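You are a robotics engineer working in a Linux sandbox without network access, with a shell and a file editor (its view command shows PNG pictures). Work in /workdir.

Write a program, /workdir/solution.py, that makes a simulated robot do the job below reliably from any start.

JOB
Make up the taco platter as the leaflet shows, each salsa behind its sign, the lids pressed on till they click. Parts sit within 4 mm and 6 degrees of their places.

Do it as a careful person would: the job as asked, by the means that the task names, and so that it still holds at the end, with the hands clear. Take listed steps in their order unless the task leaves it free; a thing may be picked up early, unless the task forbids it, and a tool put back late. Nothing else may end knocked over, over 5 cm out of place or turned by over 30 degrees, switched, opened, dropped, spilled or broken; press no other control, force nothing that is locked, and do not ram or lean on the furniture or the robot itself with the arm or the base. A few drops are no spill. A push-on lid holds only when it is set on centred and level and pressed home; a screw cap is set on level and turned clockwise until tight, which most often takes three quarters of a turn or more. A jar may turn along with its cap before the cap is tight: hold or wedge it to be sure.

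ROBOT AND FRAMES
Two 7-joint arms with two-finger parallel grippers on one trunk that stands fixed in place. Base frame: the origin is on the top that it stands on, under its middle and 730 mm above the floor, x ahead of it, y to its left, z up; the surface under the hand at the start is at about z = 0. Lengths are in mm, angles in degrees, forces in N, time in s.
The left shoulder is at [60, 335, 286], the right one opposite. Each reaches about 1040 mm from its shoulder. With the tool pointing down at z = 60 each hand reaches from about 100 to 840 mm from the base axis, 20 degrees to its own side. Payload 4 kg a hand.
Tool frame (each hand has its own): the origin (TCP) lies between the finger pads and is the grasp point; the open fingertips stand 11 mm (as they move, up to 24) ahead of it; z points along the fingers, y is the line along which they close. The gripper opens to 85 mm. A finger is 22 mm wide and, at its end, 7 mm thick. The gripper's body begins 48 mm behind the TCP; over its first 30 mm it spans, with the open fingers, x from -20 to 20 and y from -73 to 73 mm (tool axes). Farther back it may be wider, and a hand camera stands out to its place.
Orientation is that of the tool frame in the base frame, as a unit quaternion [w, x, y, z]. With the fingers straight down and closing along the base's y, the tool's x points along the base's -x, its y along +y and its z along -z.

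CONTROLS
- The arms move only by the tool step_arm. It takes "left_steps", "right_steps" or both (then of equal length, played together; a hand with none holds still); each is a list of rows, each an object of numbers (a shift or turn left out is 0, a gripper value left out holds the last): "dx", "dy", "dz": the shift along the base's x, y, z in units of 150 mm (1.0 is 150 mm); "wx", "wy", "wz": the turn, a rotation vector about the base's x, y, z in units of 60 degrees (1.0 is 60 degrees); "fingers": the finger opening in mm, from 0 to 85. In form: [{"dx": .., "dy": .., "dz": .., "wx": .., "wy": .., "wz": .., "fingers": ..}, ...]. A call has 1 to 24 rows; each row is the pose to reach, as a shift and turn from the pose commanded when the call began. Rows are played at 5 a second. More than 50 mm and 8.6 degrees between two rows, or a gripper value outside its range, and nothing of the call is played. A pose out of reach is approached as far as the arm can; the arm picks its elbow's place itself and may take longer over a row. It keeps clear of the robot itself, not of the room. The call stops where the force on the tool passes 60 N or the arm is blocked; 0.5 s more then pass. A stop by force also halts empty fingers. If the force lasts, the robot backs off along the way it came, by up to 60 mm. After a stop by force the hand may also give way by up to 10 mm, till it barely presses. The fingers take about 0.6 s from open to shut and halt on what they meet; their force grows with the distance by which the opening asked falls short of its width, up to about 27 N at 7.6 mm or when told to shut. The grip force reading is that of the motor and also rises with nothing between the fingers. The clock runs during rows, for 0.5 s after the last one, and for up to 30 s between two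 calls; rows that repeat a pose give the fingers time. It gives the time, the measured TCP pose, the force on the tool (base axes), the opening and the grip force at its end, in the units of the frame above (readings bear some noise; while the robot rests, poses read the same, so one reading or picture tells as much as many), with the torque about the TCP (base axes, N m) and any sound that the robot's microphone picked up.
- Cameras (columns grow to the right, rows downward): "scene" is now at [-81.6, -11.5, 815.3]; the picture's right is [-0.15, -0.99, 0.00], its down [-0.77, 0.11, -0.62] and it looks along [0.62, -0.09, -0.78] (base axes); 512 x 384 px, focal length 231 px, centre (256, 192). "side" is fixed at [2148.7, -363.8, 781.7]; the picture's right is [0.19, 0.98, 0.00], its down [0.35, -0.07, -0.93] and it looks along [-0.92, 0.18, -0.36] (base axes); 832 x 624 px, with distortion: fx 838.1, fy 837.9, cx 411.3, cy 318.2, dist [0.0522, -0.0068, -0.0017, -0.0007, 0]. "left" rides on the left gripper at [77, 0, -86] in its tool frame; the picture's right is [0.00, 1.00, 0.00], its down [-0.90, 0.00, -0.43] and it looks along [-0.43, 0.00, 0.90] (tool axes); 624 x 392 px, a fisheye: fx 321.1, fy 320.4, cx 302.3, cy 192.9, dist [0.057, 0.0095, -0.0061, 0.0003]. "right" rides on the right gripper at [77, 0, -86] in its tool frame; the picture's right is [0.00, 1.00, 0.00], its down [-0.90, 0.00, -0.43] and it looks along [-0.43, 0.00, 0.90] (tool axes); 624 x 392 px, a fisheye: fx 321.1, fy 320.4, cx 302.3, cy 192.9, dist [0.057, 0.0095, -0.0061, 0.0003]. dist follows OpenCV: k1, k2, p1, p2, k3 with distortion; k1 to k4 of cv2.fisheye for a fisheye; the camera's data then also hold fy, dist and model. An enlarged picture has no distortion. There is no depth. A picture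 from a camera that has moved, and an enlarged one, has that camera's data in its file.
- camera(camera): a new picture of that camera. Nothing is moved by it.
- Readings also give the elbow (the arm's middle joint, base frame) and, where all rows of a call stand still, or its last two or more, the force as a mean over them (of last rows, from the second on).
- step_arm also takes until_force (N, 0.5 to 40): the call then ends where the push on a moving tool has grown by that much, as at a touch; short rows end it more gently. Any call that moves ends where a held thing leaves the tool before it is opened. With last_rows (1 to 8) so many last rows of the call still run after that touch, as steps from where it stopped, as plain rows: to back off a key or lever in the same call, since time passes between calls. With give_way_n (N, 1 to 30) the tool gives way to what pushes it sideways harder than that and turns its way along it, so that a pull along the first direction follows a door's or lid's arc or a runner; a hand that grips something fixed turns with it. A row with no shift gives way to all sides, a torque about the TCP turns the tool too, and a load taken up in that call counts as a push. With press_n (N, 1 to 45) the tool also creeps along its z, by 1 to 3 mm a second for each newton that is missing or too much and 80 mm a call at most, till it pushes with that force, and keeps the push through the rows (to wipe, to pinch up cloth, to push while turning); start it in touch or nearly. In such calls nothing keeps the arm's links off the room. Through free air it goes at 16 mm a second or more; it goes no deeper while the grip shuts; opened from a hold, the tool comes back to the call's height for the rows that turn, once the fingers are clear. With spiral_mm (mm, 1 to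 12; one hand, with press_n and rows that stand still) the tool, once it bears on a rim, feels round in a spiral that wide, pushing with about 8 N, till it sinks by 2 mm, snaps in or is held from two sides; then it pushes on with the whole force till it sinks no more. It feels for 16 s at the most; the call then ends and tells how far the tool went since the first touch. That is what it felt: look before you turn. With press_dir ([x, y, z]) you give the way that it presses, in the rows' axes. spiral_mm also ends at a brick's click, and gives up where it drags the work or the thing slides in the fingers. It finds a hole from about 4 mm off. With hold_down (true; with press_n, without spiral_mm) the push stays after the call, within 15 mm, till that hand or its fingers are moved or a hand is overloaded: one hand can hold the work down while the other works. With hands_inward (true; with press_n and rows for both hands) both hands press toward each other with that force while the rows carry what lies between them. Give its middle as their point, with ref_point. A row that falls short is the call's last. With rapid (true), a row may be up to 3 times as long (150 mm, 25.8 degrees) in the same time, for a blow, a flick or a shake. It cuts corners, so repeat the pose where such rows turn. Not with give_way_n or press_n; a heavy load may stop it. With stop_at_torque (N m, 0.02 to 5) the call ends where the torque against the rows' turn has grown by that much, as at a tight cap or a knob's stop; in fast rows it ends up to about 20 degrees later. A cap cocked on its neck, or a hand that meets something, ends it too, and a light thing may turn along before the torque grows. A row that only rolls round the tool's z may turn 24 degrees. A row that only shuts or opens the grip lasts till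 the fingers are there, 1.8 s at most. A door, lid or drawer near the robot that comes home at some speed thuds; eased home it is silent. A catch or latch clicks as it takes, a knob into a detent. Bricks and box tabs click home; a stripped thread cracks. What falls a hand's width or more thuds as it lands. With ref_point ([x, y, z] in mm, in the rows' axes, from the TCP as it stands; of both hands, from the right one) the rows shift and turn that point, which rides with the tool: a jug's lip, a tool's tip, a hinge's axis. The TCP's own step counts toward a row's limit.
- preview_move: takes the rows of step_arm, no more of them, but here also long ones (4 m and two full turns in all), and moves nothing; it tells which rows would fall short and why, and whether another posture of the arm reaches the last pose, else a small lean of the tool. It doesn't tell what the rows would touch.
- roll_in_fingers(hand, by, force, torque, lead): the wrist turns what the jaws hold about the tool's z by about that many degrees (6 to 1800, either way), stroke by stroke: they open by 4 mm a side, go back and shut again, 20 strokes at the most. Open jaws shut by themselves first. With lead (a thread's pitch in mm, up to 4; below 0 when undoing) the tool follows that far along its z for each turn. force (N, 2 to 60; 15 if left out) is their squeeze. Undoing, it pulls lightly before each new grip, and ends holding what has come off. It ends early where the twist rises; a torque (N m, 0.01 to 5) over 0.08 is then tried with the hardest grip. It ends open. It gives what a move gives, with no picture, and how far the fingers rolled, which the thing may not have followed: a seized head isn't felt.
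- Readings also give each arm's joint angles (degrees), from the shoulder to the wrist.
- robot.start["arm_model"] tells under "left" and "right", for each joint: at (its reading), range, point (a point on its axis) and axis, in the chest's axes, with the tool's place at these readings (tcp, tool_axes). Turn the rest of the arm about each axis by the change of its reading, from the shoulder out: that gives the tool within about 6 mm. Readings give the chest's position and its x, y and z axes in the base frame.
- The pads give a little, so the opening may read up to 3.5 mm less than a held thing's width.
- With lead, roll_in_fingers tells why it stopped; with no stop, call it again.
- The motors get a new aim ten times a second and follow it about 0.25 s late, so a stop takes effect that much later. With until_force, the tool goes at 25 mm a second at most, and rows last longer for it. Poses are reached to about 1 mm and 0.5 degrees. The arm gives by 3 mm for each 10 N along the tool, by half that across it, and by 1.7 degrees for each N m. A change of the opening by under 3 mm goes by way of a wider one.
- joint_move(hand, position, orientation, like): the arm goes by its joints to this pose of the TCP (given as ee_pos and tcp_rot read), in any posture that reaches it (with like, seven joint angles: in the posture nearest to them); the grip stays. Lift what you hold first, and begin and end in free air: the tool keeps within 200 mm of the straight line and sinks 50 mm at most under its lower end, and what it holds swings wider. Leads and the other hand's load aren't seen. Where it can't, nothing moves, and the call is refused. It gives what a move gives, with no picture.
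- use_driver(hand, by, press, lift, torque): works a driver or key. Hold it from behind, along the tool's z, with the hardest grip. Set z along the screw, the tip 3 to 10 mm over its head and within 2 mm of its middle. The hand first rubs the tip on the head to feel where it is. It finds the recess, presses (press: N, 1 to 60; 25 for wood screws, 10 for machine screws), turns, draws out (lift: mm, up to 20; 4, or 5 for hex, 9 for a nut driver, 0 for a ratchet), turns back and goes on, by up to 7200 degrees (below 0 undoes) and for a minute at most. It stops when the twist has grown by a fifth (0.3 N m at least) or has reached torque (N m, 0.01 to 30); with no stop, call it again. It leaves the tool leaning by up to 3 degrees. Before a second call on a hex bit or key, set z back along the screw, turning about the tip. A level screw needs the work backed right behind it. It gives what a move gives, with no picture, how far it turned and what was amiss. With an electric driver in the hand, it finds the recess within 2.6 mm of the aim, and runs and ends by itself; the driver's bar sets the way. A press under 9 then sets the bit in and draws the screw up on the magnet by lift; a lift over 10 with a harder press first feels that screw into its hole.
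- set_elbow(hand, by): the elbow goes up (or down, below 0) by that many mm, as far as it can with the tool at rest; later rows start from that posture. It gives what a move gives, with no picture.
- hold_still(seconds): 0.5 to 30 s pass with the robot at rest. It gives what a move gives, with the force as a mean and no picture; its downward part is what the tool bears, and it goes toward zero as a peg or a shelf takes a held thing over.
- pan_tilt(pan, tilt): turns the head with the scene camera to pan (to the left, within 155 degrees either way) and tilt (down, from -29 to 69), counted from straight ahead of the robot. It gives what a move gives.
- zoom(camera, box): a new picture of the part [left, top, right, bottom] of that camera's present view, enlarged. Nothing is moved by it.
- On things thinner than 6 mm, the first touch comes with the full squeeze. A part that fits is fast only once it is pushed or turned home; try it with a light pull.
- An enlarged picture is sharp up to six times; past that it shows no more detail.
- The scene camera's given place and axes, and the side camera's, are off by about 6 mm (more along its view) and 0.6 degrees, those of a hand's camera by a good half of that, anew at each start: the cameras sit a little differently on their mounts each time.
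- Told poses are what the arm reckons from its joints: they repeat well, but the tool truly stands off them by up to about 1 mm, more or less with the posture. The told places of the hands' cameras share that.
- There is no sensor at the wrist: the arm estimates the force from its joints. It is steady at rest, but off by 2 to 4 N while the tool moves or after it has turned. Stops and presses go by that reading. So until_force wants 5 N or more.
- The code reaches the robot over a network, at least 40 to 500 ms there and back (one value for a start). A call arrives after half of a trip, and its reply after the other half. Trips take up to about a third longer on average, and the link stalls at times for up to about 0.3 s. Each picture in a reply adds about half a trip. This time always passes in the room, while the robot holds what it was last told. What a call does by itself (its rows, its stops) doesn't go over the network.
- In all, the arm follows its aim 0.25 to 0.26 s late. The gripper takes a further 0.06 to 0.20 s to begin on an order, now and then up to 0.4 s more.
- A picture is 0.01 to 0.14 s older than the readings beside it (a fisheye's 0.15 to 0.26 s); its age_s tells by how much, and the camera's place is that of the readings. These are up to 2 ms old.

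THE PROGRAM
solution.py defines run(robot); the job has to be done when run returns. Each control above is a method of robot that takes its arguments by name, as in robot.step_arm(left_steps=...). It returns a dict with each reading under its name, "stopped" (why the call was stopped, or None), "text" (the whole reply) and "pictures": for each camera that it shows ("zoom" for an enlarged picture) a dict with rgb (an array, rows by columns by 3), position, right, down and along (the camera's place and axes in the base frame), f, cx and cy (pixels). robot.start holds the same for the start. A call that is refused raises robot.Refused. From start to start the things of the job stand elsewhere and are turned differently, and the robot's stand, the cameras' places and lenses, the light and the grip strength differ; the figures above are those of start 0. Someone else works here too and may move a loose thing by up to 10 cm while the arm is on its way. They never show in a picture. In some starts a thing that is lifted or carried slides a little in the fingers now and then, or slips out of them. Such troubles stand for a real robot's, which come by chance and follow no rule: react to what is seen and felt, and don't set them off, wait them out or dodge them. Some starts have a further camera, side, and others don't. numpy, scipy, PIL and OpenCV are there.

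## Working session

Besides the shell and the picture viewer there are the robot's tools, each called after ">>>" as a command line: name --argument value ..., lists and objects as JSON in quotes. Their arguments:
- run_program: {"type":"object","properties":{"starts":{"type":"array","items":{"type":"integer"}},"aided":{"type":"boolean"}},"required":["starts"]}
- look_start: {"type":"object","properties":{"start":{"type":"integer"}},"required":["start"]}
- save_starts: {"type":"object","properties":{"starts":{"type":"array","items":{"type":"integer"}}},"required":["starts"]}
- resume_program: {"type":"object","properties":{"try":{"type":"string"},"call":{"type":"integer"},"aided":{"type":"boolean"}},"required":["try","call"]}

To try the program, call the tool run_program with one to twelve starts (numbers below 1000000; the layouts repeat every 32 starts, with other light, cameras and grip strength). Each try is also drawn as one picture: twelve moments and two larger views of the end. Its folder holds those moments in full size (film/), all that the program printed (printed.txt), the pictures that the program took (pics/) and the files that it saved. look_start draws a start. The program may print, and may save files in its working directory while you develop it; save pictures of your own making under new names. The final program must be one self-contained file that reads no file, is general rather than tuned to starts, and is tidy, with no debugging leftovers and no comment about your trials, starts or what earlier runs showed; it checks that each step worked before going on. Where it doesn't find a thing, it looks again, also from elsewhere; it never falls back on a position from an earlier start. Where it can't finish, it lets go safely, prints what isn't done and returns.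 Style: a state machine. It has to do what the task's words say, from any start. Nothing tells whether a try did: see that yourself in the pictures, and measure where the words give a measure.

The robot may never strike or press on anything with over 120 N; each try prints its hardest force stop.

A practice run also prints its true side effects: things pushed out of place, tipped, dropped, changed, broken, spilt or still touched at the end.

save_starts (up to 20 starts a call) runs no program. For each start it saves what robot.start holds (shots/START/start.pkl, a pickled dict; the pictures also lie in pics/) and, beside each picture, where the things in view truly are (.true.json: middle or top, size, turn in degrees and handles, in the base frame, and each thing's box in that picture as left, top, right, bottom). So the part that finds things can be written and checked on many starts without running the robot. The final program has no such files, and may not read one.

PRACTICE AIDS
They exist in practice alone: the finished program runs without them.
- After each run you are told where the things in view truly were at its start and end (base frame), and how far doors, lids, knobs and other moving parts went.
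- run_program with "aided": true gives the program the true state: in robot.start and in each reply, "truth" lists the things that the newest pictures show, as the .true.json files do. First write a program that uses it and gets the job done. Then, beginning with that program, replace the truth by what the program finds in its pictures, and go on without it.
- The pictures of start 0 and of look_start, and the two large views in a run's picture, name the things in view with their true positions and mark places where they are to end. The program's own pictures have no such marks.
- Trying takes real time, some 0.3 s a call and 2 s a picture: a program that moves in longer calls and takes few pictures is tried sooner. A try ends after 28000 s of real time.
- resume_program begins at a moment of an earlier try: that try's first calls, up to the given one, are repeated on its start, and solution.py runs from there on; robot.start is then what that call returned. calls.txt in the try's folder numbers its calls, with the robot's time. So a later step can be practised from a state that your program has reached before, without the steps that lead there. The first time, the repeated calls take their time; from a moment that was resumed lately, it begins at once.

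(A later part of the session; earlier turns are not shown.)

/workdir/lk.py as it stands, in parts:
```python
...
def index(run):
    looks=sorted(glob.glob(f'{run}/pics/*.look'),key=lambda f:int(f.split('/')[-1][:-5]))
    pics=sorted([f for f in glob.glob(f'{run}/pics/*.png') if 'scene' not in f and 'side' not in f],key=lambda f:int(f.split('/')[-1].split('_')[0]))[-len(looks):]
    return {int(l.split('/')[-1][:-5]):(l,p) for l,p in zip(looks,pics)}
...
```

View /workdir/view/a.png

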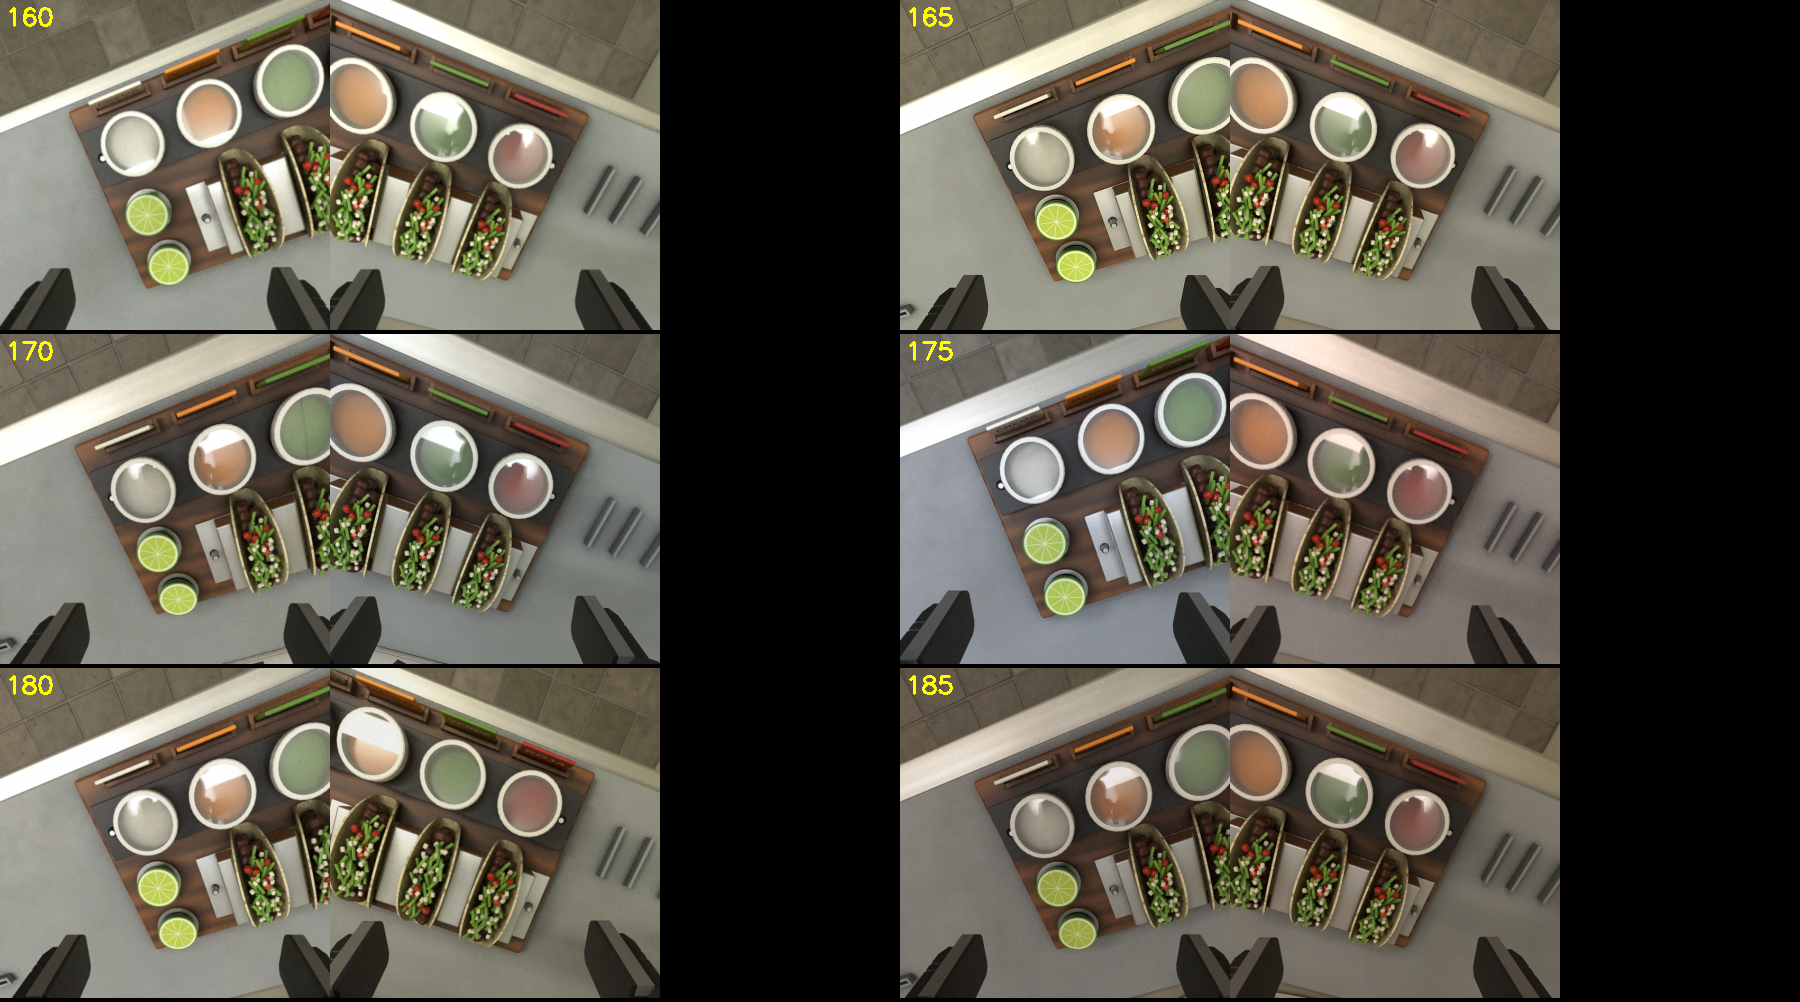

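>>> run_program --starts '[161,166,172,177,183,190]'

```text
start 161: the program ran to its end; ended at 965 s after 520 calls; force stops 0; side effects: none; picture: runs/045_start161/film.png
truly, at the start (base frame, mm): serving board middle [665.0, -25.0, 28.0], turned 90.0 degrees; steel taco rack middle [410.0, -405.0, 27.0], turned 58.0 degrees; black salsa rail middle [480.0, -25.0, 19.0], turned 90.0 degrees; beef taco middle [697.0, -507.0, 26.0], turned -92.0 degrees; beef taco middle [705.0, -345.0, 38.0], turned 90.0 degrees; beef taco middle [705.0, -265.0, 38.0], turned 90.0 degrees; lime half middle [584.0, -473.0, 24.0], turned -76.0 degrees; lime half middle [565.0, -394.0, 24.0], turned 83.0 degrees; red salsa cup middle [655.0, 210.0, 33.0], turned 90.0 degrees; red salsa sign middle [650.0, 390.0, 34.0], turned 90.0 degrees; green salsa cup middle [740.0, 210.0, 33.0], turned 90.0 degrees; green salsa sign middle [500.0, 390.0, 34.0], turned 90.0 degrees; orange salsa cup middle [549.0, 484.0, 21.0], turned 176.0 degrees; orange salsa sign middle [725.0, 390.0, 34.0], turned 90.0 degrees; white salsa cup middle [731.0, 489.0, 21.0], turned 133.0 degrees; white salsa sign middle [575.0, 390.0, 34.0], turned 90.0 degrees
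truly, at the end (base frame, mm): serving board middle [665.0, -25.0, 28.0], turned 90.0 degrees; steel taco rack middle [617.0, -66.0, 44.0], turned 90.0 degrees; black salsa rail middle [717.0, -25.0, 35.0], turned 90.0 degrees; beef taco middle [617.0, -133.0, 57.0], turned -90.0 degrees; beef taco middle [617.0, -66.0, 57.0], turned 90.0 degrees; beef taco middle [618.0, 1.0, 57.0], turned 90.0 degrees; lime half middle [585.0, 103.0, 40.0], turned -16.0 degrees; lime half middle [647.0, 103.0, 40.0], turned 112.0 degrees; red salsa cup middle [718.0, -137.0, 49.0], turned 58.0 degrees; red salsa sign middle [765.0, -136.0, 50.0], turned 90.0 degrees; green salsa cup middle [718.0, -63.0, 49.0], turned 75.0 degrees; green salsa sign middle [763.0, -61.0, 50.0], turned -90.0 degrees; orange salsa cup middle [718.0, 12.0, 49.0], turned 56.0 degrees; orange salsa sign middle [765.0, 12.0, 50.0], turned 90.0 degrees; white salsa cup middle [719.0, 85.0, 49.0], turned 13.0 degrees; white salsa sign middle [765.0, 86.0, 50.0], turned 90.0 degrees
Setback in SEARCH: the taco is not in sight.
Setback in SEARCH: the taco is not in sight.
Setback in TAKE: the red cup is not between the fingers.
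The platter is made up.

start 166: the program ran to its end; ended at 910 s after 532 calls; force stops 0; side effects: none; picture: runs/045_start166/film.png
truly, at the start (base frame, mm): serving board middle [615.0, -75.0, 28.0], turned 90.0 degrees; steel taco rack middle [386.0, -447.0, 28.0], turned -115.0 degrees; black salsa rail middle [428.0, -101.0, 19.0], turned -89.0 degrees; beef taco middle [670.0, -530.0, 38.0], turned -92.0 degrees; beef taco middle [655.0, -395.0, 38.0], turned 90.0 degrees; beef taco middle [655.0, -315.0, 38.0], turned 90.0 degrees; lime half middle [563.0, -507.0, 24.0], turned 121.0 degrees; lime half middle [530.0, -380.0, 24.0], turned 90.0 degrees; red salsa cup middle [603.0, 237.0, 33.0], turned 128.0 degrees; red salsa sign middle [600.0, 340.0, 34.0], turned 90.0 degrees; green salsa cup middle [731.0, 343.0, 33.0], turned 51.0 degrees; green salsa sign middle [450.0, 340.0, 34.0], turned 90.0 degrees; orange salsa cup middle [529.0, 429.0, 21.0], turned -105.0 degrees; orange salsa sign middle [675.0, 340.0, 34.0], turned 90.0 degrees; white salsa cup middle [625.0, 421.0, 21.0], turned -7.0 degrees; white salsa sign middle [525.0, 340.0, 34.0], turned 90.0 degrees
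truly, at the end (base frame, mm): serving board middle [615.0, -75.0, 28.0], turned 90.0 degrees; steel taco rack middle [567.0, -117.0, 44.0], turned -90.0 degrees; black salsa rail middle [668.0, -74.0, 35.0], turned -90.0 degrees; beef taco middle [565.0, -183.0, 57.0], turned -90.0 degrees; beef taco middle [567.0, -118.0, 57.0], turned 90.0 degrees; beef taco middle [566.0, -50.0, 57.0], turned 90.0 degrees; lime half middle [535.0, 53.0, 40.0], turned -179.0 degrees; lime half middle [597.0, 53.0, 40.0], turned -139.0 degrees; red salsa cup middle [667.0, -186.0, 49.0], turned 98.0 degrees; red salsa sign middle [715.0, -186.0, 50.0], turned 90.0 degrees; green salsa cup middle [668.0, -112.0, 49.0], turned 24.0 degrees; green salsa sign middle [713.0, -111.0, 50.0], turned -90.0 degrees; orange salsa cup middle [668.0, -37.0, 49.0], turned 45.0 degrees; orange salsa sign middle [715.0, -37.0, 50.0], turned 90.0 degrees; white salsa cup middle [667.0, 36.0, 49.0], turned 25.0 degrees; white salsa sign middle [715.0, 36.0, 50.0], turned 90.0 degrees
Setback in TAKE: the right arm was stopped (stopped in row 9 (right hand): the held thing left the tool; the commanded pose is now the measured one).
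Setback in TAKE: the lime is not between the fingers.
The red sign is off its place and is set anew.
The orange sign is off its place and is set anew.
The orange sign is off its place and is set anew.
The platter is made up.

start 172: the program ran to its end; ended at 1076 s after 660 calls; force stops 0; side effects: none; picture: runs/045_start172/film.png
truly, at the start (base frame, mm): serving board middle [615.0, 25.0, 28.0], turned 90.0 degrees; steel taco rack middle [357.0, -253.0, 27.0], turned 4.0 degrees; black salsa rail middle [430.0, 25.0, 19.0], turned 90.0 degrees; beef taco middle [644.0, -481.0, 16.0], turned -103.0 degrees; beef taco middle [655.0, -295.0, 38.0], turned 90.0 degrees; beef taco middle [655.0, -215.0, 38.0], turned 90.0 degrees; lime half middle [460.0, -373.0, 24.0], turned -178.0 degrees; lime half middle [539.0, -371.0, 24.0], turned 96.0 degrees; red salsa cup middle [605.0, 260.0, 33.0], turned 90.0 degrees; red salsa sign middle [600.0, 440.0, 34.0], turned 90.0 degrees; green salsa cup middle [722.0, 290.0, 33.0], turned 142.0 degrees; green salsa sign middle [450.0, 440.0, 34.0], turned 90.0 degrees; orange salsa cup middle [332.0, 482.0, 24.0], turned -89.0 degrees; orange salsa sign middle [675.0, 440.0, 34.0], turned 90.0 degrees; white salsa cup middle [618.0, 533.0, 21.0], turned 131.0 degrees; white salsa sign middle [525.0, 440.0, 34.0], turned 90.0 degrees
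truly, at the end (base frame, mm): serving board middle [615.0, 25.0, 28.0], turned 90.0 degrees; steel taco rack middle [567.0, -16.0, 44.0], turned -90.0 degrees; black salsa rail middle [667.0, 25.0, 35.0], turned 90.0 degrees; beef taco middle [566.0, -82.0, 57.0], turned 90.0 degrees; beef taco middle [566.0, -16.0, 57.0], turned 90.0 degrees; beef taco middle [566.0, 50.0, 57.0], turned 90.0 degrees; lime half middle [535.0, 154.0, 40.0], turned -133.0 degrees; lime half middle [597.0, 153.0, 40.0], turned 141.0 degrees; red salsa cup middle [669.0, -86.0, 49.0], turned 60.0 degrees; red salsa sign middle [714.0, -86.0, 50.0], turned 90.0 degrees; green salsa cup middle [668.0, -13.0, 49.0], turned 113.0 degrees; green salsa sign middle [715.0, -12.0, 50.0], turned 90.0 degrees; orange salsa cup middle [668.0, 62.0, 49.0], turned 22.0 degrees; orange salsa sign middle [715.0, 62.0, 50.0], turned 90.0 degrees; white salsa cup middle [666.0, 136.0, 49.0], turned 161.0 degrees; white salsa sign middle [715.0, 136.0, 50.0], turned -90.0 degrees
Setback in TAKE: the rail is not in the grip.
Setback in PUT: the left arm was stopped (stopped in row 11 (left hand): the held thing left the tool; the commanded pose is now the measured one).
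Setback in HAND_OVER: the left arm was stopped (stopped in row 6 (left hand): the held thing left the tool; the commanded pose is now the measured one).
Setback in PUT: the left arm was stopped (stopped in row 8 (left hand): the held thing left the tool; the commanded pose is now the measured one).
Setback in TAKE: the left arm was stopped (stopped in row 4 (left hand): the held thing left the tool; the commanded pose is now the measured one).
Setback in TAKE: the white sign is not in the grip.
The platter is made up.

start 177: the program ran to its end; ended at 1316 s after 561 calls; force stops 0; side effects: tp crema on the floor; picture: runs/045_start177/film.png
truly, at the start (base frame, mm): serving board middle [624.0, -44.0, 28.0], turned 90.0 degrees; steel taco rack middle [389.0, -415.0, 28.0], turned -64.0 degrees; black salsa rail middle [439.0, -45.0, 19.0], turned 90.0 degrees; beef taco middle [667.0, -532.0, 33.0], turned -44.0 degrees; beef taco middle [666.0, -364.0, 38.0], turned 90.0 degrees; beef taco middle [666.0, -284.0, 38.0], turned 90.0 degrees; lime half middle [561.0, -472.0, 24.0], turned 147.0 degrees; lime half middle [541.0, -350.0, 24.0], turned 90.0 degrees; red salsa cup middle [613.0, 191.0, 33.0], turned 90.0 degrees; red salsa sign middle [607.0, 371.0, 34.0], turned 90.0 degrees; green salsa cup middle [706.0, 203.0, 33.0], turned 173.0 degrees; green salsa sign middle [457.0, 370.0, 34.0], turned 90.0 degrees; orange salsa cup middle [612.0, 279.0, 33.0], turned 90.0 degrees; orange salsa sign middle [682.0, 371.0, 34.0], turned 90.0 degrees; white salsa cup middle [729.0, 281.0, 33.0], turned 81.0 degrees; white salsa sign middle [532.0, 370.0, 34.0], turned 90.0 degrees
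truly, at the end (base frame, mm): serving board middle [624.0, -44.0, 28.0], turned 90.0 degrees; steel taco rack middle [576.0, -87.0, 44.0], turned -90.0 degrees; black salsa rail middle [677.0, -44.0, 35.0], turned 90.0 degrees; beef taco middle [576.0, -153.0, 57.0], turned -89.0 degrees; beef taco middle [577.0, -87.0, 57.0], turned 91.0 degrees; beef taco middle [576.0, -21.0, 57.0], turned 90.0 degrees; lime half middle [543.0, 83.0, 40.0], turned -153.0 degrees; lime half middle [606.0, 84.0, 40.0], turned 121.0 degrees; red salsa cup middle [678.0, -154.0, 49.0], turned 60.0 degrees; red salsa sign middle [607.0, 371.0, 34.0], turned 90.0 degrees; green salsa cup middle [678.0, -80.0, 49.0], turned 159.0 degrees; green salsa sign middle [457.0, 370.0, 34.0], turned 90.0 degrees; orange salsa cup middle [676.0, -6.0, 49.0], turned 61.0 degrees; orange salsa sign middle [682.0, 371.0, 34.0], turned 90.0 degrees; white salsa cup middle [979.0, -85.0, -709.0], turned 96.0 degrees; white salsa sign middle [532.0, 370.0, 34.0], turned 90.0 degrees
Setback in TAKE: the right arm was stopped (stopped in row 9 (right hand): the held thing left the tool; the commanded pose is now the measured one).
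Setback in PUT: the left arm was stopped (stopped in row 7 (left hand): the held thing left the tool; the commanded pose is now the measured one).
Setback in APPROACH: the white cup is not seen where it was.
Setback in APPROACH: the white cup cannot be gripped as planned.
Setback in CHOOSE: no hand can bring the white cup to its place.
Setback in CHOOSE: no hand can bring the white cup to its place.
Setback in TAKE: the white cup is not between the fingers.
Setback in CHOOSE: no hand can bring the white cup to its place.
Setback in SEARCH: the white cup is not in sight.
Setback in TAKE: the white cup is not in the grip.
Setback in CHOOSE: no hand can bring the white cup to its place.
Not done: white cup, lid of the red cup, lid of the green cup, lid of the orange cup, lid of the white cup, red sign, green sign, orange sign, white sign.

start 183: the program ran to its end; ended at 2743 s after 915 calls; force stops 0; side effects: none; picture: runs/045_start183/film.png
truly, at the start (base frame, mm): serving board middle [665.0, -125.0, 28.0], turned 90.0 degrees; steel taco rack middle [392.0, -466.0, 26.0], turned -150.0 degrees; black salsa rail middle [480.0, -125.0, 19.0], turned 90.0 degrees; beef taco middle [710.0, -613.0, 34.0], turned 153.0 degrees; beef taco middle [705.0, -445.0, 38.0], turned 90.0 degrees; beef taco middle [705.0, -365.0, 38.0], turned 90.0 degrees; lime half middle [577.0, -599.0, 16.0], turned 47.0 degrees; lime half middle [612.0, -524.0, 24.0], turned -88.0 degrees; red salsa cup middle [643.0, 120.0, 33.0], turned 173.0 degrees; red salsa sign middle [650.0, 290.0, 34.0], turned 90.0 degrees; green salsa cup middle [790.0, 352.0, 27.0], turned -48.0 degrees; green salsa sign middle [500.0, 290.0, 34.0], turned 90.0 degrees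; orange salsa cup middle [666.0, 384.0, 21.0], turned 67.0 degrees; orange salsa sign middle [725.0, 290.0, 34.0], turned 90.0 degrees; white salsa cup middle [538.0, 376.0, 21.0], turned 152.0 degrees; white salsa sign middle [575.0, 290.0, 34.0], turned 90.0 degrees
truly, at the end (base frame, mm): serving board middle [665.0, -125.0, 28.0], turned 90.0 degrees; steel taco rack middle [617.0, -166.0, 44.0], turned -90.0 degrees; black salsa rail middle [718.0, -124.0, 35.0], turned 90.0 degrees; beef taco middle [616.0, -233.0, 57.0], turned 90.0 degrees; beef taco middle [617.0, -166.0, 57.0], turned 89.0 degrees; beef taco middle [617.0, -102.0, 57.0], turned 91.0 degrees; lime half middle [585.0, 3.0, 40.0], turned -2.0 degrees; lime half middle [647.0, 3.0, 40.0], turned -107.0 degrees; red salsa cup middle [718.0, -235.0, 49.0], turned 143.0 degrees; red salsa sign middle [765.0, -235.0, 50.0], turned 90.0 degrees; green salsa cup middle [718.0, -163.0, 49.0], turned -140.0 degrees; green salsa sign middle [765.0, -162.0, 50.0], turned -90.0 degrees; orange salsa cup middle [718.0, -87.0, 49.0], turned -52.0 degrees; orange salsa sign middle [765.0, -88.0, 50.0], turned 90.0 degrees; white salsa cup middle [718.0, -13.0, 49.0], turned 62.0 degrees; white salsa sign middle [765.0, -14.0, 50.0], turned 90.0 degrees
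Setback in TAKE: the fingers met something at the rack.
Setback in PUT: the right arm was stopped (stopped in row 11 (right hand): the held thing left the tool; the commanded pose is now the measured one).
Setback in PUT: the right arm was stopped (stopped in row 12 (right hand): the held thing left the tool; the commanded pose is now the measured one).
The green sign is off its place and is set anew.
The orange sign is off its place and is set anew.
The lime 1 is off its place.
The lime 2 is off its place.
Second look: the lime is not seen where it was.
Setback in CHOOSE: no hand can bring the lime to its place.
Setback in APPROACH: the lime cannot be gripped as planned.
Setback in CHOOSE: no hand can bring the lime to its place.
Setback in CHOOSE: no hand can bring the lime to its place.
Setback in CHOOSE: no hand can bring the lime to its place.
Setback in CHOOSE: no hand can bring the lime to its place.
Setback in CHOOSE: no hand can bring the lime to its place.
Setback in CHOOSE: no hand can bring the lime to its place.
Setback in APPROACH: the lime is not seen where it was.
Not done: lime 1, lime 2.

start 190: the program ran to its end; ended at 842 s after 371 calls; force stops 0; side effects: none; picture: runs/045_start190/film.png
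truly, at the start (base frame, mm): serving board middle [665.0, -125.0, 28.0], turned 90.0 degrees; steel taco rack middle [480.0, -450.0, 28.0], turned 90.0 degrees; black salsa rail middle [480.0, -125.0, 19.0], turned 90.0 degrees; beef taco middle [687.0, -603.0, 35.0], turned 30.0 degrees; beef taco middle [705.0, -445.0, 38.0], turned 90.0 degrees; beef taco middle [705.0, -365.0, 38.0], turned 90.0 degrees; lime half middle [563.0, -477.0, 24.0], turned 78.0 degrees; lime half middle [581.0, -379.0, 24.0], turned 0.0 degrees; red salsa cup middle [755.0, 370.0, 21.0], turned 22.0 degrees; red salsa sign middle [650.0, 290.0, 34.0], turned 90.0 degrees; green salsa cup middle [642.0, 122.0, 33.0], turned -167.0 degrees; green salsa sign middle [500.0, 290.0, 34.0], turned 90.0 degrees; orange salsa cup middle [381.0, 327.0, 24.0], turned 128.0 degrees; orange salsa sign middle [725.0, 290.0, 34.0], turned 90.0 degrees; white salsa cup middle [740.0, 198.0, 33.0], turned 90.0 degrees; white salsa sign middle [575.0, 290.0, 34.0], turned 90.0 degrees
truly, at the end (base frame, mm): serving board middle [665.0, -125.0, 28.0], turned 90.0 degrees; steel taco rack middle [617.0, -167.0, 44.0], turned 90.0 degrees; black salsa rail middle [717.0, -125.0, 35.0], turned 90.0 degrees; beef taco middle [618.0, -233.0, 57.0], turned -90.0 degrees; beef taco middle [616.0, -166.0, 57.0], turned 90.0 degrees; beef taco middle [618.0, -100.0, 57.0], turned 90.0 degrees; lime half middle [585.0, 3.0, 40.0], turned 123.0 degrees; lime half middle [647.0, 3.0, 40.0], turned 30.0 degrees; red salsa cup middle [763.0, 250.0, 36.0], turned -10.0 degrees; red salsa sign middle [650.0, 290.0, 34.0], turned 90.0 degrees; green salsa cup middle [642.0, 122.0, 33.0], turned -167.0 degrees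; green salsa sign middle [500.0, 290.0, 34.0], turned 90.0 degrees; orange salsa cup middle [381.0, 327.0, 24.0], turned 128.0 degrees; orange salsa sign middle [724.0, 290.0, 34.0], turned 90.0 degrees; white salsa cup middle [739.0, 191.0, 33.0], turned 88.0 degrees; white salsa sign middle [575.0, 290.0, 34.0], turned 90.0 degrees
Setback in PUT: the left arm was stopped (stopped in row 8 (left hand): the held thing left the tool; the commanded pose is now the measured one).
Setback in CHOOSE: no hand can bring the red cup to its place.
Setback in CHOOSE: no hand can bring the red cup to its place.
Setback in CHOOSE: no hand can bring the red cup to its place.
Setback in CHOOSE: no hand can bring the red cup to its place.
Setback in CHOOSE: no hand can bring the red cup to its place.
Setback in CHOOSE: no hand can bring the red cup to its place.
Setback in CHOOSE: no hand can bring the red cup to its place.
Setback in CHOOSE: no hand can bring the red cup to its place.
Setback in CHOOSE: no hand can bring the red cup to its place.
Not done: red cup, green cup, orange cup, white cup, lid of the red cup, lid of the green cup, lid of the orange cup, lid of the white cup, red sign, green sign, orange sign, white sign.
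```

```bash
cd /workdir; sed -n '/^class Kind/,/^class Sign/p' src/c_parts.py | grep -v '^$' | head -150; sed -n '/^class Fallen/,$p' src/c_parts.py | grep -v '^$'
```

```text
class Kind:
    """What all things of one kind share. The origin is the middle of the underside.
    They are gripped along their y, `width` across, with the pads about one of `grip_at` and the
    fingertips down to `floor`; `squeeze` is how much less than that width the fingers are asked for.
    The tool may lean about y by up to `most_lean`, and about x by one of `rolls`. From the other hand
    they are taken at one of `catch_at`, where that differs. A turn by `period` about their own axis
    leaves them looking the same. `sway` is how far they stray in a seat: three shifts and three turns
    along their own axes; `rocks` are the turns about y at which they rest there, and `gropes` the
    shifts along x by which they are felt into it. On the bench they lie at one of `rests`, turned
    about their axis `tips_about`; after a fall they may also be propped at one of `upsets`.
    """
    name, colour, round, soft, period = "", None, False, True, 180.0
    width, grip_at, catch_at, floor, squeeze = 0.0, (), (), 0.0, 10.0
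    most_lean, rolls = 30.0, (0.0,)
    least_support, sway, rocks, gropes = 0.45, (3, 3, 0.5, 0.3, 0.3, 3), (0.0,), (0.0,)
    tips_about, rests, upsets = X, (0,), ()
    def __init__(self):
        self.outline = Outline()
        self.hulls = self.build(self.outline)
        self.planes = [hull_planes(hull) for hull in self.hulls]
        self.corners = np.vstack(self.hulls)
        self.middle = (self.corners.min(0) + self.corners.max(0)) / 2
        self.radius = float(np.linalg.norm(self.corners - self.middle, axis=1).max())
        self.height = float(self.corners[:, 2].max())
        self.title = f"{self.colour} {self.name}" if self.colour else self.name
    def build(self, shape):
        """Fills in the outline and returns the corners of the convex pieces."""
        raise NotImplementedError
    def gripped(self, opening):
        """The outline between fingers at an opening."""
        return self.outline.squashed(min(1.0, opening / self.width) if self.soft else 1.0)
    def tilts(self, upset=False):
        """The ways in which it may rest, apart from turns about the vertical."""
        return [turn(self.tips_about, degrees) for degrees in self.rests + self.upsets * upset]
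    def righted(self, pose, shot):
        """The pose with what the outline leaves open taken from a picture."""
        return pose
    def spins(self):
        return np.arange(0, 360, 15 if self.round else self.period)
    def turned_like(self, pose, other):
        """Of the poses that look the same, the one nearest to another."""
        relative = inverse(pose) @ other
        angle = azimuth((turn_between(relative[:3, 2], Z) @ relative[:3, :3])[:, 0])
        return pose @ spin(angle if self.round else self.period * np.round(angle / self.period))
    def attitudes(self, tilt, step=None):
        """Its poses all round the vertical when it rests at the origin with a tilt."""
        upright = abs(tilt[2, 2]) > 0.999
        step = step or (15.0 if self.round else min(6.0, np.degrees(6.0 / self.radius)))
        found = []
        for yaw in [0.0] if upright and self.round else np.arange(0, self.period if upright else 360, step):
            rotation = turn(Z, yaw) @ tilt
            middle = rotation @ self.middle
            found.append(frame((-middle[0], -middle[1], -(self.corners @ rotation[2]).min()), rotation))
        return found
class Rack(Kind):
    name, width, grip_at, floor = "rack", 34.0, ((0, -33.2, 18), (0, 33.2, 18)), 8.0
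    soft, most_lean, least_support = False, 18.0, 0.3
    tips_about, upsets = Y, (15, 30)
    def build(self, shape):
        hulls = [box_corners((-40, 40), (-123, 123), (0, 3))]
        for side in (-1, 1):
            shape.line((side * 39.8, -123, 2.8), (side * 39.8, 123, 2.8), 40, Z, side * X)
            shape.line((-40, side * 123, 2.8), (40, side * 123, 2.8), 14, Z, side * Y)
            shape.circle((0, side * RACK_PINS, 2.8), 5.0, 20, inward=(1, 0), tint=BRIGHT)
            for tops, feet in (((21.7, 44.6), (14.5, 52.0)), ((88.4, 102.1), (80.8, 102.6))):
                section = [(side * y, z) for ys, z in ((tops, 30.6), (feet, 2.8)) for y in ys]
                hulls.append(np.array([(x, y, z) for x in (-39.2, 39.2) for y, z in section]))
                shape.solid(hulls[-1])
                for top, foot, way in zip(tops, feet, (-side, side)):
                    flank = unit((0, way * 28, abs(top - foot)))
                    shape.line((-39, side * top, 30.6), (39, side * top, 30.6), 10, Z, flank)
                    shape.line((-39, side * foot, 2.8), (39, side * foot, 2.8), 10, flank)
                    for end in (-1, 1):
                        shape.line((end * 39.2, side * top, 30.6), (end * 39.2, side * foot, 2.8), 3, end * X, flank)
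                for end in (-1, 1):
                    shape.line((end * 39.2, side * tops[0], 30.6), (end * 39.2, side * tops[1], 30.6), 4, Z, end * X)
                shape.patch([(x, side * np.mean(tops), 31) for x in (-25, 0, 25)], Z, "pale")
        return hulls
class Rail(Kind):
    name, width, grip_at, floor = "rail", 26.0, ((0, 0, 10),), 3.0
    soft, most_lean = False, 22.0
    tips_about, upsets = Y, (15, 30)
    def build(self, shape):
        slate = (-1.3, 0, 0.6)
        for side in (-1, 1):
            shape.line((side * 29.9, -162, 14.2), (side * 29.9, 162, 14.2), 44, Z, inward=-side * X, tint=slate)
            shape.line((-30, side * 162, 14.2), (30, side * 162, 14.2), 12, Z, inward=-side * Y, tint=slate)
            shape.line((side * 29.9, -162, 0), (side * 29.9, 162, 0), 44, side * X, inward=Z, tint=slate)
            shape.circle((0, side * RAIL_PINS, 14.2), 4.65, 16, inward=(1, 0), tint=BRIGHT)
            shape.patch([(x, side * y, 14) for x in (-20, 20) for y in (0, 74, 140)], Z, "black")
        for y in STATIONS:
            shape.circle((0, y, 14.2), 24.6, 32)
        return [box_corners((-30, 30), (-162, 162), (0, 14))]
class Taco(Kind):
    name, width, grip_at, floor, squeeze = "taco", 44.0, ((0, 0, 47),), 33.0, 6.0
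    catch_at, most_lean, rolls = ((-18, 0, 45), (18, 0, 45)), 20.0, (0.0, -5.0, 5.0, -9.0, 9.0)
    least_support, sway = 0.37, (3, 2, 0.7, 3, 1, 3)
    rests, upsets = (0, 78), (20, 40, 57)
    def build(self, shape):
        angles = np.radians(np.linspace(10, 170, 36))
        x, z = 59.6 * np.cos(angles), 4.1 + 47.1 * np.sin(angles) ** 1.21
        half, rim = 11.4 + 0.21 * z, unit(np.column_stack([x / 60, 0 * x, z / 45 + 0.3]))
        hull = [box_corners((-61.5, 61.5), (-11.4, 11.4), (0,))]
        for side in (-1, 1):
            wall = unit((0, side, -0.21))
            outer, inner = (np.column_stack([x, side * (half - inset), z]) for inset in (0, 2.1))
            shape.add(outer, np.gradient(outer, axis=0), rim, wall, inward=-side * Y - 0.5 * rim, tint=(0.5, 0.5, 0))
            shape.add(inner, np.gradient(inner, axis=0), rim, inward=side * Y, tint=(0.5, 0.5, 0))
            shape.line((side * 61.8, -9, 2.3), (side * 61.8, 9, 2.3), 6, unit((side, 0, 0.6)), inward=-side * X, tint=(0.5, 0.5, 0))
            shape.line((-58, side * 11.6, 1), (58, side * 11.6, 1), 20, unit((0, side, -0.5)), inward=Z, tint=(1, 0, -1))
            shape.patch(outer[6:-6:3] - side * Y, Z, "shell")
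            shape.patch([(a, side * (11.4 + 0.21 * c), c) for a in (-30, -15, 0, 15, 30) for c in (15, 24, 33)], wall, "shell")
            hull.append(outer[::5])
        shape.solid([(0.85 * a, side * (8 + 0.18 * c), 0.85 * c) for a, c in zip(x[::5], z[::5]) for side in (-1, 1)])
        shape.patch([(a, b, 38) for a in (-30, -15, 0, 15, 30) for b in (-5, 5)], Z, "filling")
        return [np.vstack(hull + [[(0, -22, 51), (0, 22, 51)]])]
class Lime(Kind):
    name, round, width, grip_at, floor = "lime", True, 46.0, ((0, 0, 21),), 10.0
    most_lean, sway = 45.0, (2, 2, 0.7, 5, 5, 3)
    rests, upsets = (0, 38), (56, 74, 180)
    def build(self, shape):
        profile = [(11.5, 0), (13.5, 2), (16.4, 5), (18.9, 9), (20.8, 13), (21.9, 17), (22.45, 21), (22.95, 24)]
        peel = TINTS["green"]
        shape.circle((0, 0, 24.2), 21.5, 40, tint=(0.5, 0, 0.5))
        shape.circle((0, 0, 24.2), 18.8, 40, inward=(1, 0), tint=Z)
        shape.circle((0, 0, 24.0), 22.95, 40, Z, (1, -0.16), tint=peel)
        shape.girdles(profile, tint=peel)
        shape.lathe(profile, tint=peel, faint=50)
        shape.patch(disc_points(14, 24), 0.5 * Z, "lime")
        shape.patch(disc_points(14, 1), -0.5 * Z, "green")
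        for out in spokes(12):
            shape.patch([16.4 * out + 5 * Z, 20.8 * out + 13 * Z], 0.25 * out - 0.1 * Z, "green")
        return [drum_corners(profile[::2] + profile[-1:])]
class Cup(Kind):
    name, round, width, grip_at, floor = "cup", True, 54.0, ((0, 0, 39),), 23.0
    most_lean, least_support = 48.0, 0.4
    rests, upsets = (0, 83), (22, 42, 62)
    def __init__(self, colour):
        self.colour = colour
        super().__init__()
    def build(self, shape):
        tint = TINTS[self.colour]
        out = spokes(64)
        shape.circle((0, 0, 32.5), 25.7, 64, Z, (-1, 0.4), (-1, -0.5), tint=tint, rule=BOTH)
        shape.add(25.7 * out + 32.5 * Z, np.cross(Z, out), out - 0.4 * Z, 1.4 * Z - out, rule=BOTH)
        shape.circle((0, 0, 32.5), 25.7, 64, 0 * Z, (1, -1.4), (-1, -0.5), tint=tint)
        shape.circle((0, 0, 42.1), 26.5, 32, Z, (1, 0), faint=90)
        shape.circle((0, 0, 0), 21.8, 28, 0 * Z, (1, -0.1), (-1, 1), tint=tint, faint=50)
        shape.lathe([(21.8 + z / 8, z) for z in range(0, 33, 4)], tint=tint, faint=50)
        shape.patch(disc_points(19, 32.5), 0.3 * Z, self.colour)
class Fallen(Kind):
    """A thing that has tipped over, as it is gripped from above to be handed over. `own` is its proper frame in this one."""
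    period = 360.0
    def __init__(self, proper, own, **grip):
        self.proper, self.own = proper, own
        for name in ("name", "colour", "soft", "squeeze", "least_support", "tips_about"):
            setattr(self, name, getattr(proper, name))
        vars(self).update(grip)
        super().__init__()
    def build(self, shape):
        hulls = self.proper.build(shape)
        shape.move(self.own)
        return [carry(self.own, hull) for hull in hulls]
    def righted(self, pose, shot):
        return self.like(self.proper.righted(pose @ self.own, shot))
    def like(self, pose):
        """The pose of this kind that matches a pose of the proper kind."""
        return max((pose @ spin(degrees) @ inverse(self.own) for degrees in self.proper.spins()), key=lambda option: option[2, 2])
BOARD, LEAFLET = board_outline(), leaflet_outline()
RACK, RAIL, TACO, LIME, LID = Rack(), Rail(), Taco(), Lime(), Lid()
CUPS = {colour: Cup(colour) for colour in SALSAS}
SIGNS = {colour: Sign(colour) for colour in SALSAS}
FALLEN = [
    Fallen(TACO, frame((0, 25.5, 22), turn(X, 90)), rests=(-12,),
           width=51.0, grip_at=((-18, 0, 36), (18, 0, 36)), floor=19.0, most_lean=20.0),
    Fallen(TACO, frame((0, 22.9, 8.7), turn(X, 50)),
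           width=60.0, grip_at=((-18, 0, 20), (18, 0, 20)), floor=10.0, most_lean=20.0),
    Fallen(LIME, frame(24 * Z, turn(X, 180)), round=True, width=46.0, grip_at=((0, 0, 7),), floor=1.5, most_lean=45.0),
    *(Fallen(cup, frame((-21, 0, 27), turn(Y, 90)), tips_about=Y, rests=(-7,),
             width=48.0, grip_at=((-15, 0, 30),), floor=15.0, most_lean=20.0) for cup in CUPS.values()),
    *(Fallen(sign, frame((-22, 0, 1.5), turn(Y, 90)),
             width=50.0, grip_at=((-18, 0, 3), (0, 0, 3), (20, 0, 3)), floor=0.3, most_lean=20.0) for sign in SIGNS.values())]
```

```bash
cd /workdir && cat > f2.py <<'EOF'
import sys,glob,cv2,numpy as np
run,lo,hi=sys.argv[1],int(sys.argv[2]),int(sys.argv[3]); cols=int(sys.argv[4]); H=int(sys.argv[5])
fs=[f for f in sorted(glob.glob(run+'/pics/*.png'),key=lambda f:int(f.split('/')[-1].split('_')[0])) if lo<=int(f.split('/')[-1].split('_')[0])<=hi]
ims=[]
for f in fs:
    i=cv2.imread(f); s=H/max(i.shape[:2]); i=cv2.resize(i,None,fx=s,fy=s,interpolation=cv2.INTER_AREA)[:H,:H]
    i=np.pad(i,((0,H-i.shape[0]),(0,H-i.shape[1]),(0,0))); cv2.putText(i,f.split('/')[-1].split('_')[0],(3,18),0,0.6,(0,255,255),2); ims.append(i)
ims+=[ims[0]*0]*(-len(ims)%cols)
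cv2.imwrite(sys.argv[6] if len(sys.argv)>6 else 'view/a.png',np.vstack([np.hstack(ims[k:k+cols]) for k in range(0,len(ims),cols)])); print(len(fs))
EOF
for s in 177 190 183; do ls runs/045_start$s/pics/*.png | sed 's/.*\///; s/_.*//' | sort -n | tr '\n' ' ' | tail -c 420; echo; done; grep -c zoom runs/045_start190/calls.txt; cat runs/045_start190/pics/$(ls runs/045_start190/pics | grep json | tail -1) | head -c 600; tail -100 runs/045_start190/calls.txt | awk '{printf "%s:%s:%s ",$1,$2,substr($4,1,4)}'
```

```text
322 325 328 330 333 335 338 341 344 346 348 350 353 357 360 364 366 369 371 373 376 378 381 383 385 388 392 395 400 402 405 408 410 413 415 417 419 421 424 427 430 433 436 442 444 447 450 452 455 457 460 463 468 471 477 483 485 488 490 492 495 497 499 501 503 506 509 512 515 520 523 526 528 530 533 535 537 539 541 543 549 552 554 557 559 562 564 568 572 575 578 583 585 588 590 592 595 597 599 602 604 606 609 612 615 
056 060 065 067 072 074 078 082 086 089 095 097 100 104 108 110 115 118 121 124 129 134 140 142 146 149 154 156 160 162 166 169 174 177 181 183 187 193 198 200 205 210 214 217 225 228 231 234 238 241 246 249 251 254 258 261 266 268 271 273 276 280 283 288 290 294 296 299 303 306 311 313 317 319 322 326 329 334 336 339 342 345 348 352 357 359 361 363 366 370 373 378 380 383 385 389 392 395 400 402 405 407 410 413 416 
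691 694 696 698 700 702 704 708 711 714 718 721 724 728 733 735 738 740 742 745 747 749 751 753 756 759 762 765 769 772 777 779 782 785 788 791 793 796 798 800 803 807 810 813 816 820 823 828 830 832 834 836 840 843 846 849 853 858 860 862 865 867 869 872 874 876 878 880 882 884 887 891 894 897 900 903 907 912 914 916 918 921 924 927 930 932 934 936 938 940 942 945 949 952 957 959 961 964 966 968 971 973 975 977 980 
120
{"position": [727.5, -364.2, 423.8], "right": [0.0001, -1.0, 0.0042], "down": [-0.9019, 0.0017, 0.432], "along": [-0.432, -0.0038, -0.9018], "f": 414.7, "cx": 318.5, "cy": 418.2, "age_s": 0.179}272:562.4:step 273:562.5:zoom 274:568.5:step 275:569.7:set_ 276:569.9:zoom 277:574.5:step 278:574.6:zoom 279:585.9:step 280:587.8:step 281:588.2:zoom 282:602.0:step 283:604.3:step 284:604.5:zoom 285:609.5:step 286:611.6:step 287:611.7:zoom 288:614.7:step 289:616.6:step 290:617.7:step 291:620.3:step 292:620.4:zoom 293:623.3:step 294:623.4:zoom 295:629.0:step 296:630.2:set_ 297:630.3:zoom 298:634.7:step 299:634.9:zoom 300:646.0:step 301:647.9:step 302:648.1:zoom 303:660.1:step 304:662.6:step 305:662.8:zoom 306:667.2:step 307:669.2:step 308:669.4:zoom 309:672.0:step 310:673.9:step 311:675.0:step 312:677.6:step 313:677.7:zoom 314:680.6:step 315:680.7:zoom 316:685.8:step 317:686.0:zoom 318:690.6:step 319:690.8:zoom 320:701.4:step 321:703.3:step 322:703.5:zoom 323:713.9:step 324:716.1:step 325:716.3:zoom 326:721.0:step 327:722.9:step 328:723.0:zoom 329:726.1:step 330:728.0:step 331:729.1:step 332:731.9:step 333:732.0:zoom 334:734.8:step 335:734.9:zoom 336:740.4:step 337:742.0:set_ 338:742.1:zoom 339:746.6:step 340:746.8:zoom 341:759.2:step 342:761.1:step 343:761.2:zoom 344:772.8:step 345:775.2:step 346:775.4:zoom 347:780.2:step 348:782.1:step 349:782.2:zoom 350:785.2:step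 351:787.2:step 352:788.2:step 353:791.0:step 354:791.2:zoom 355:794.0:step 356:794.1:zoom 357:799.9:step 358:800.0:zoom 359:804.1:step 360:804.3:zoom 361:814.3:step 362:816.3:step 363:816.4:zoom 364:827.4:step 365:829.7:step 366:829.9:zoom 367:835.0:step 368:836.9:step 369:837.0:zoom 370:839.8:step 371:841.8:step 
```

```bash
cd /workdir && python f2.py runs/045_start190 214 283 6 280 view/a.png; python f2.py runs/045_start177 310 460 8 220 view/b.png
```

```text
21
55
```

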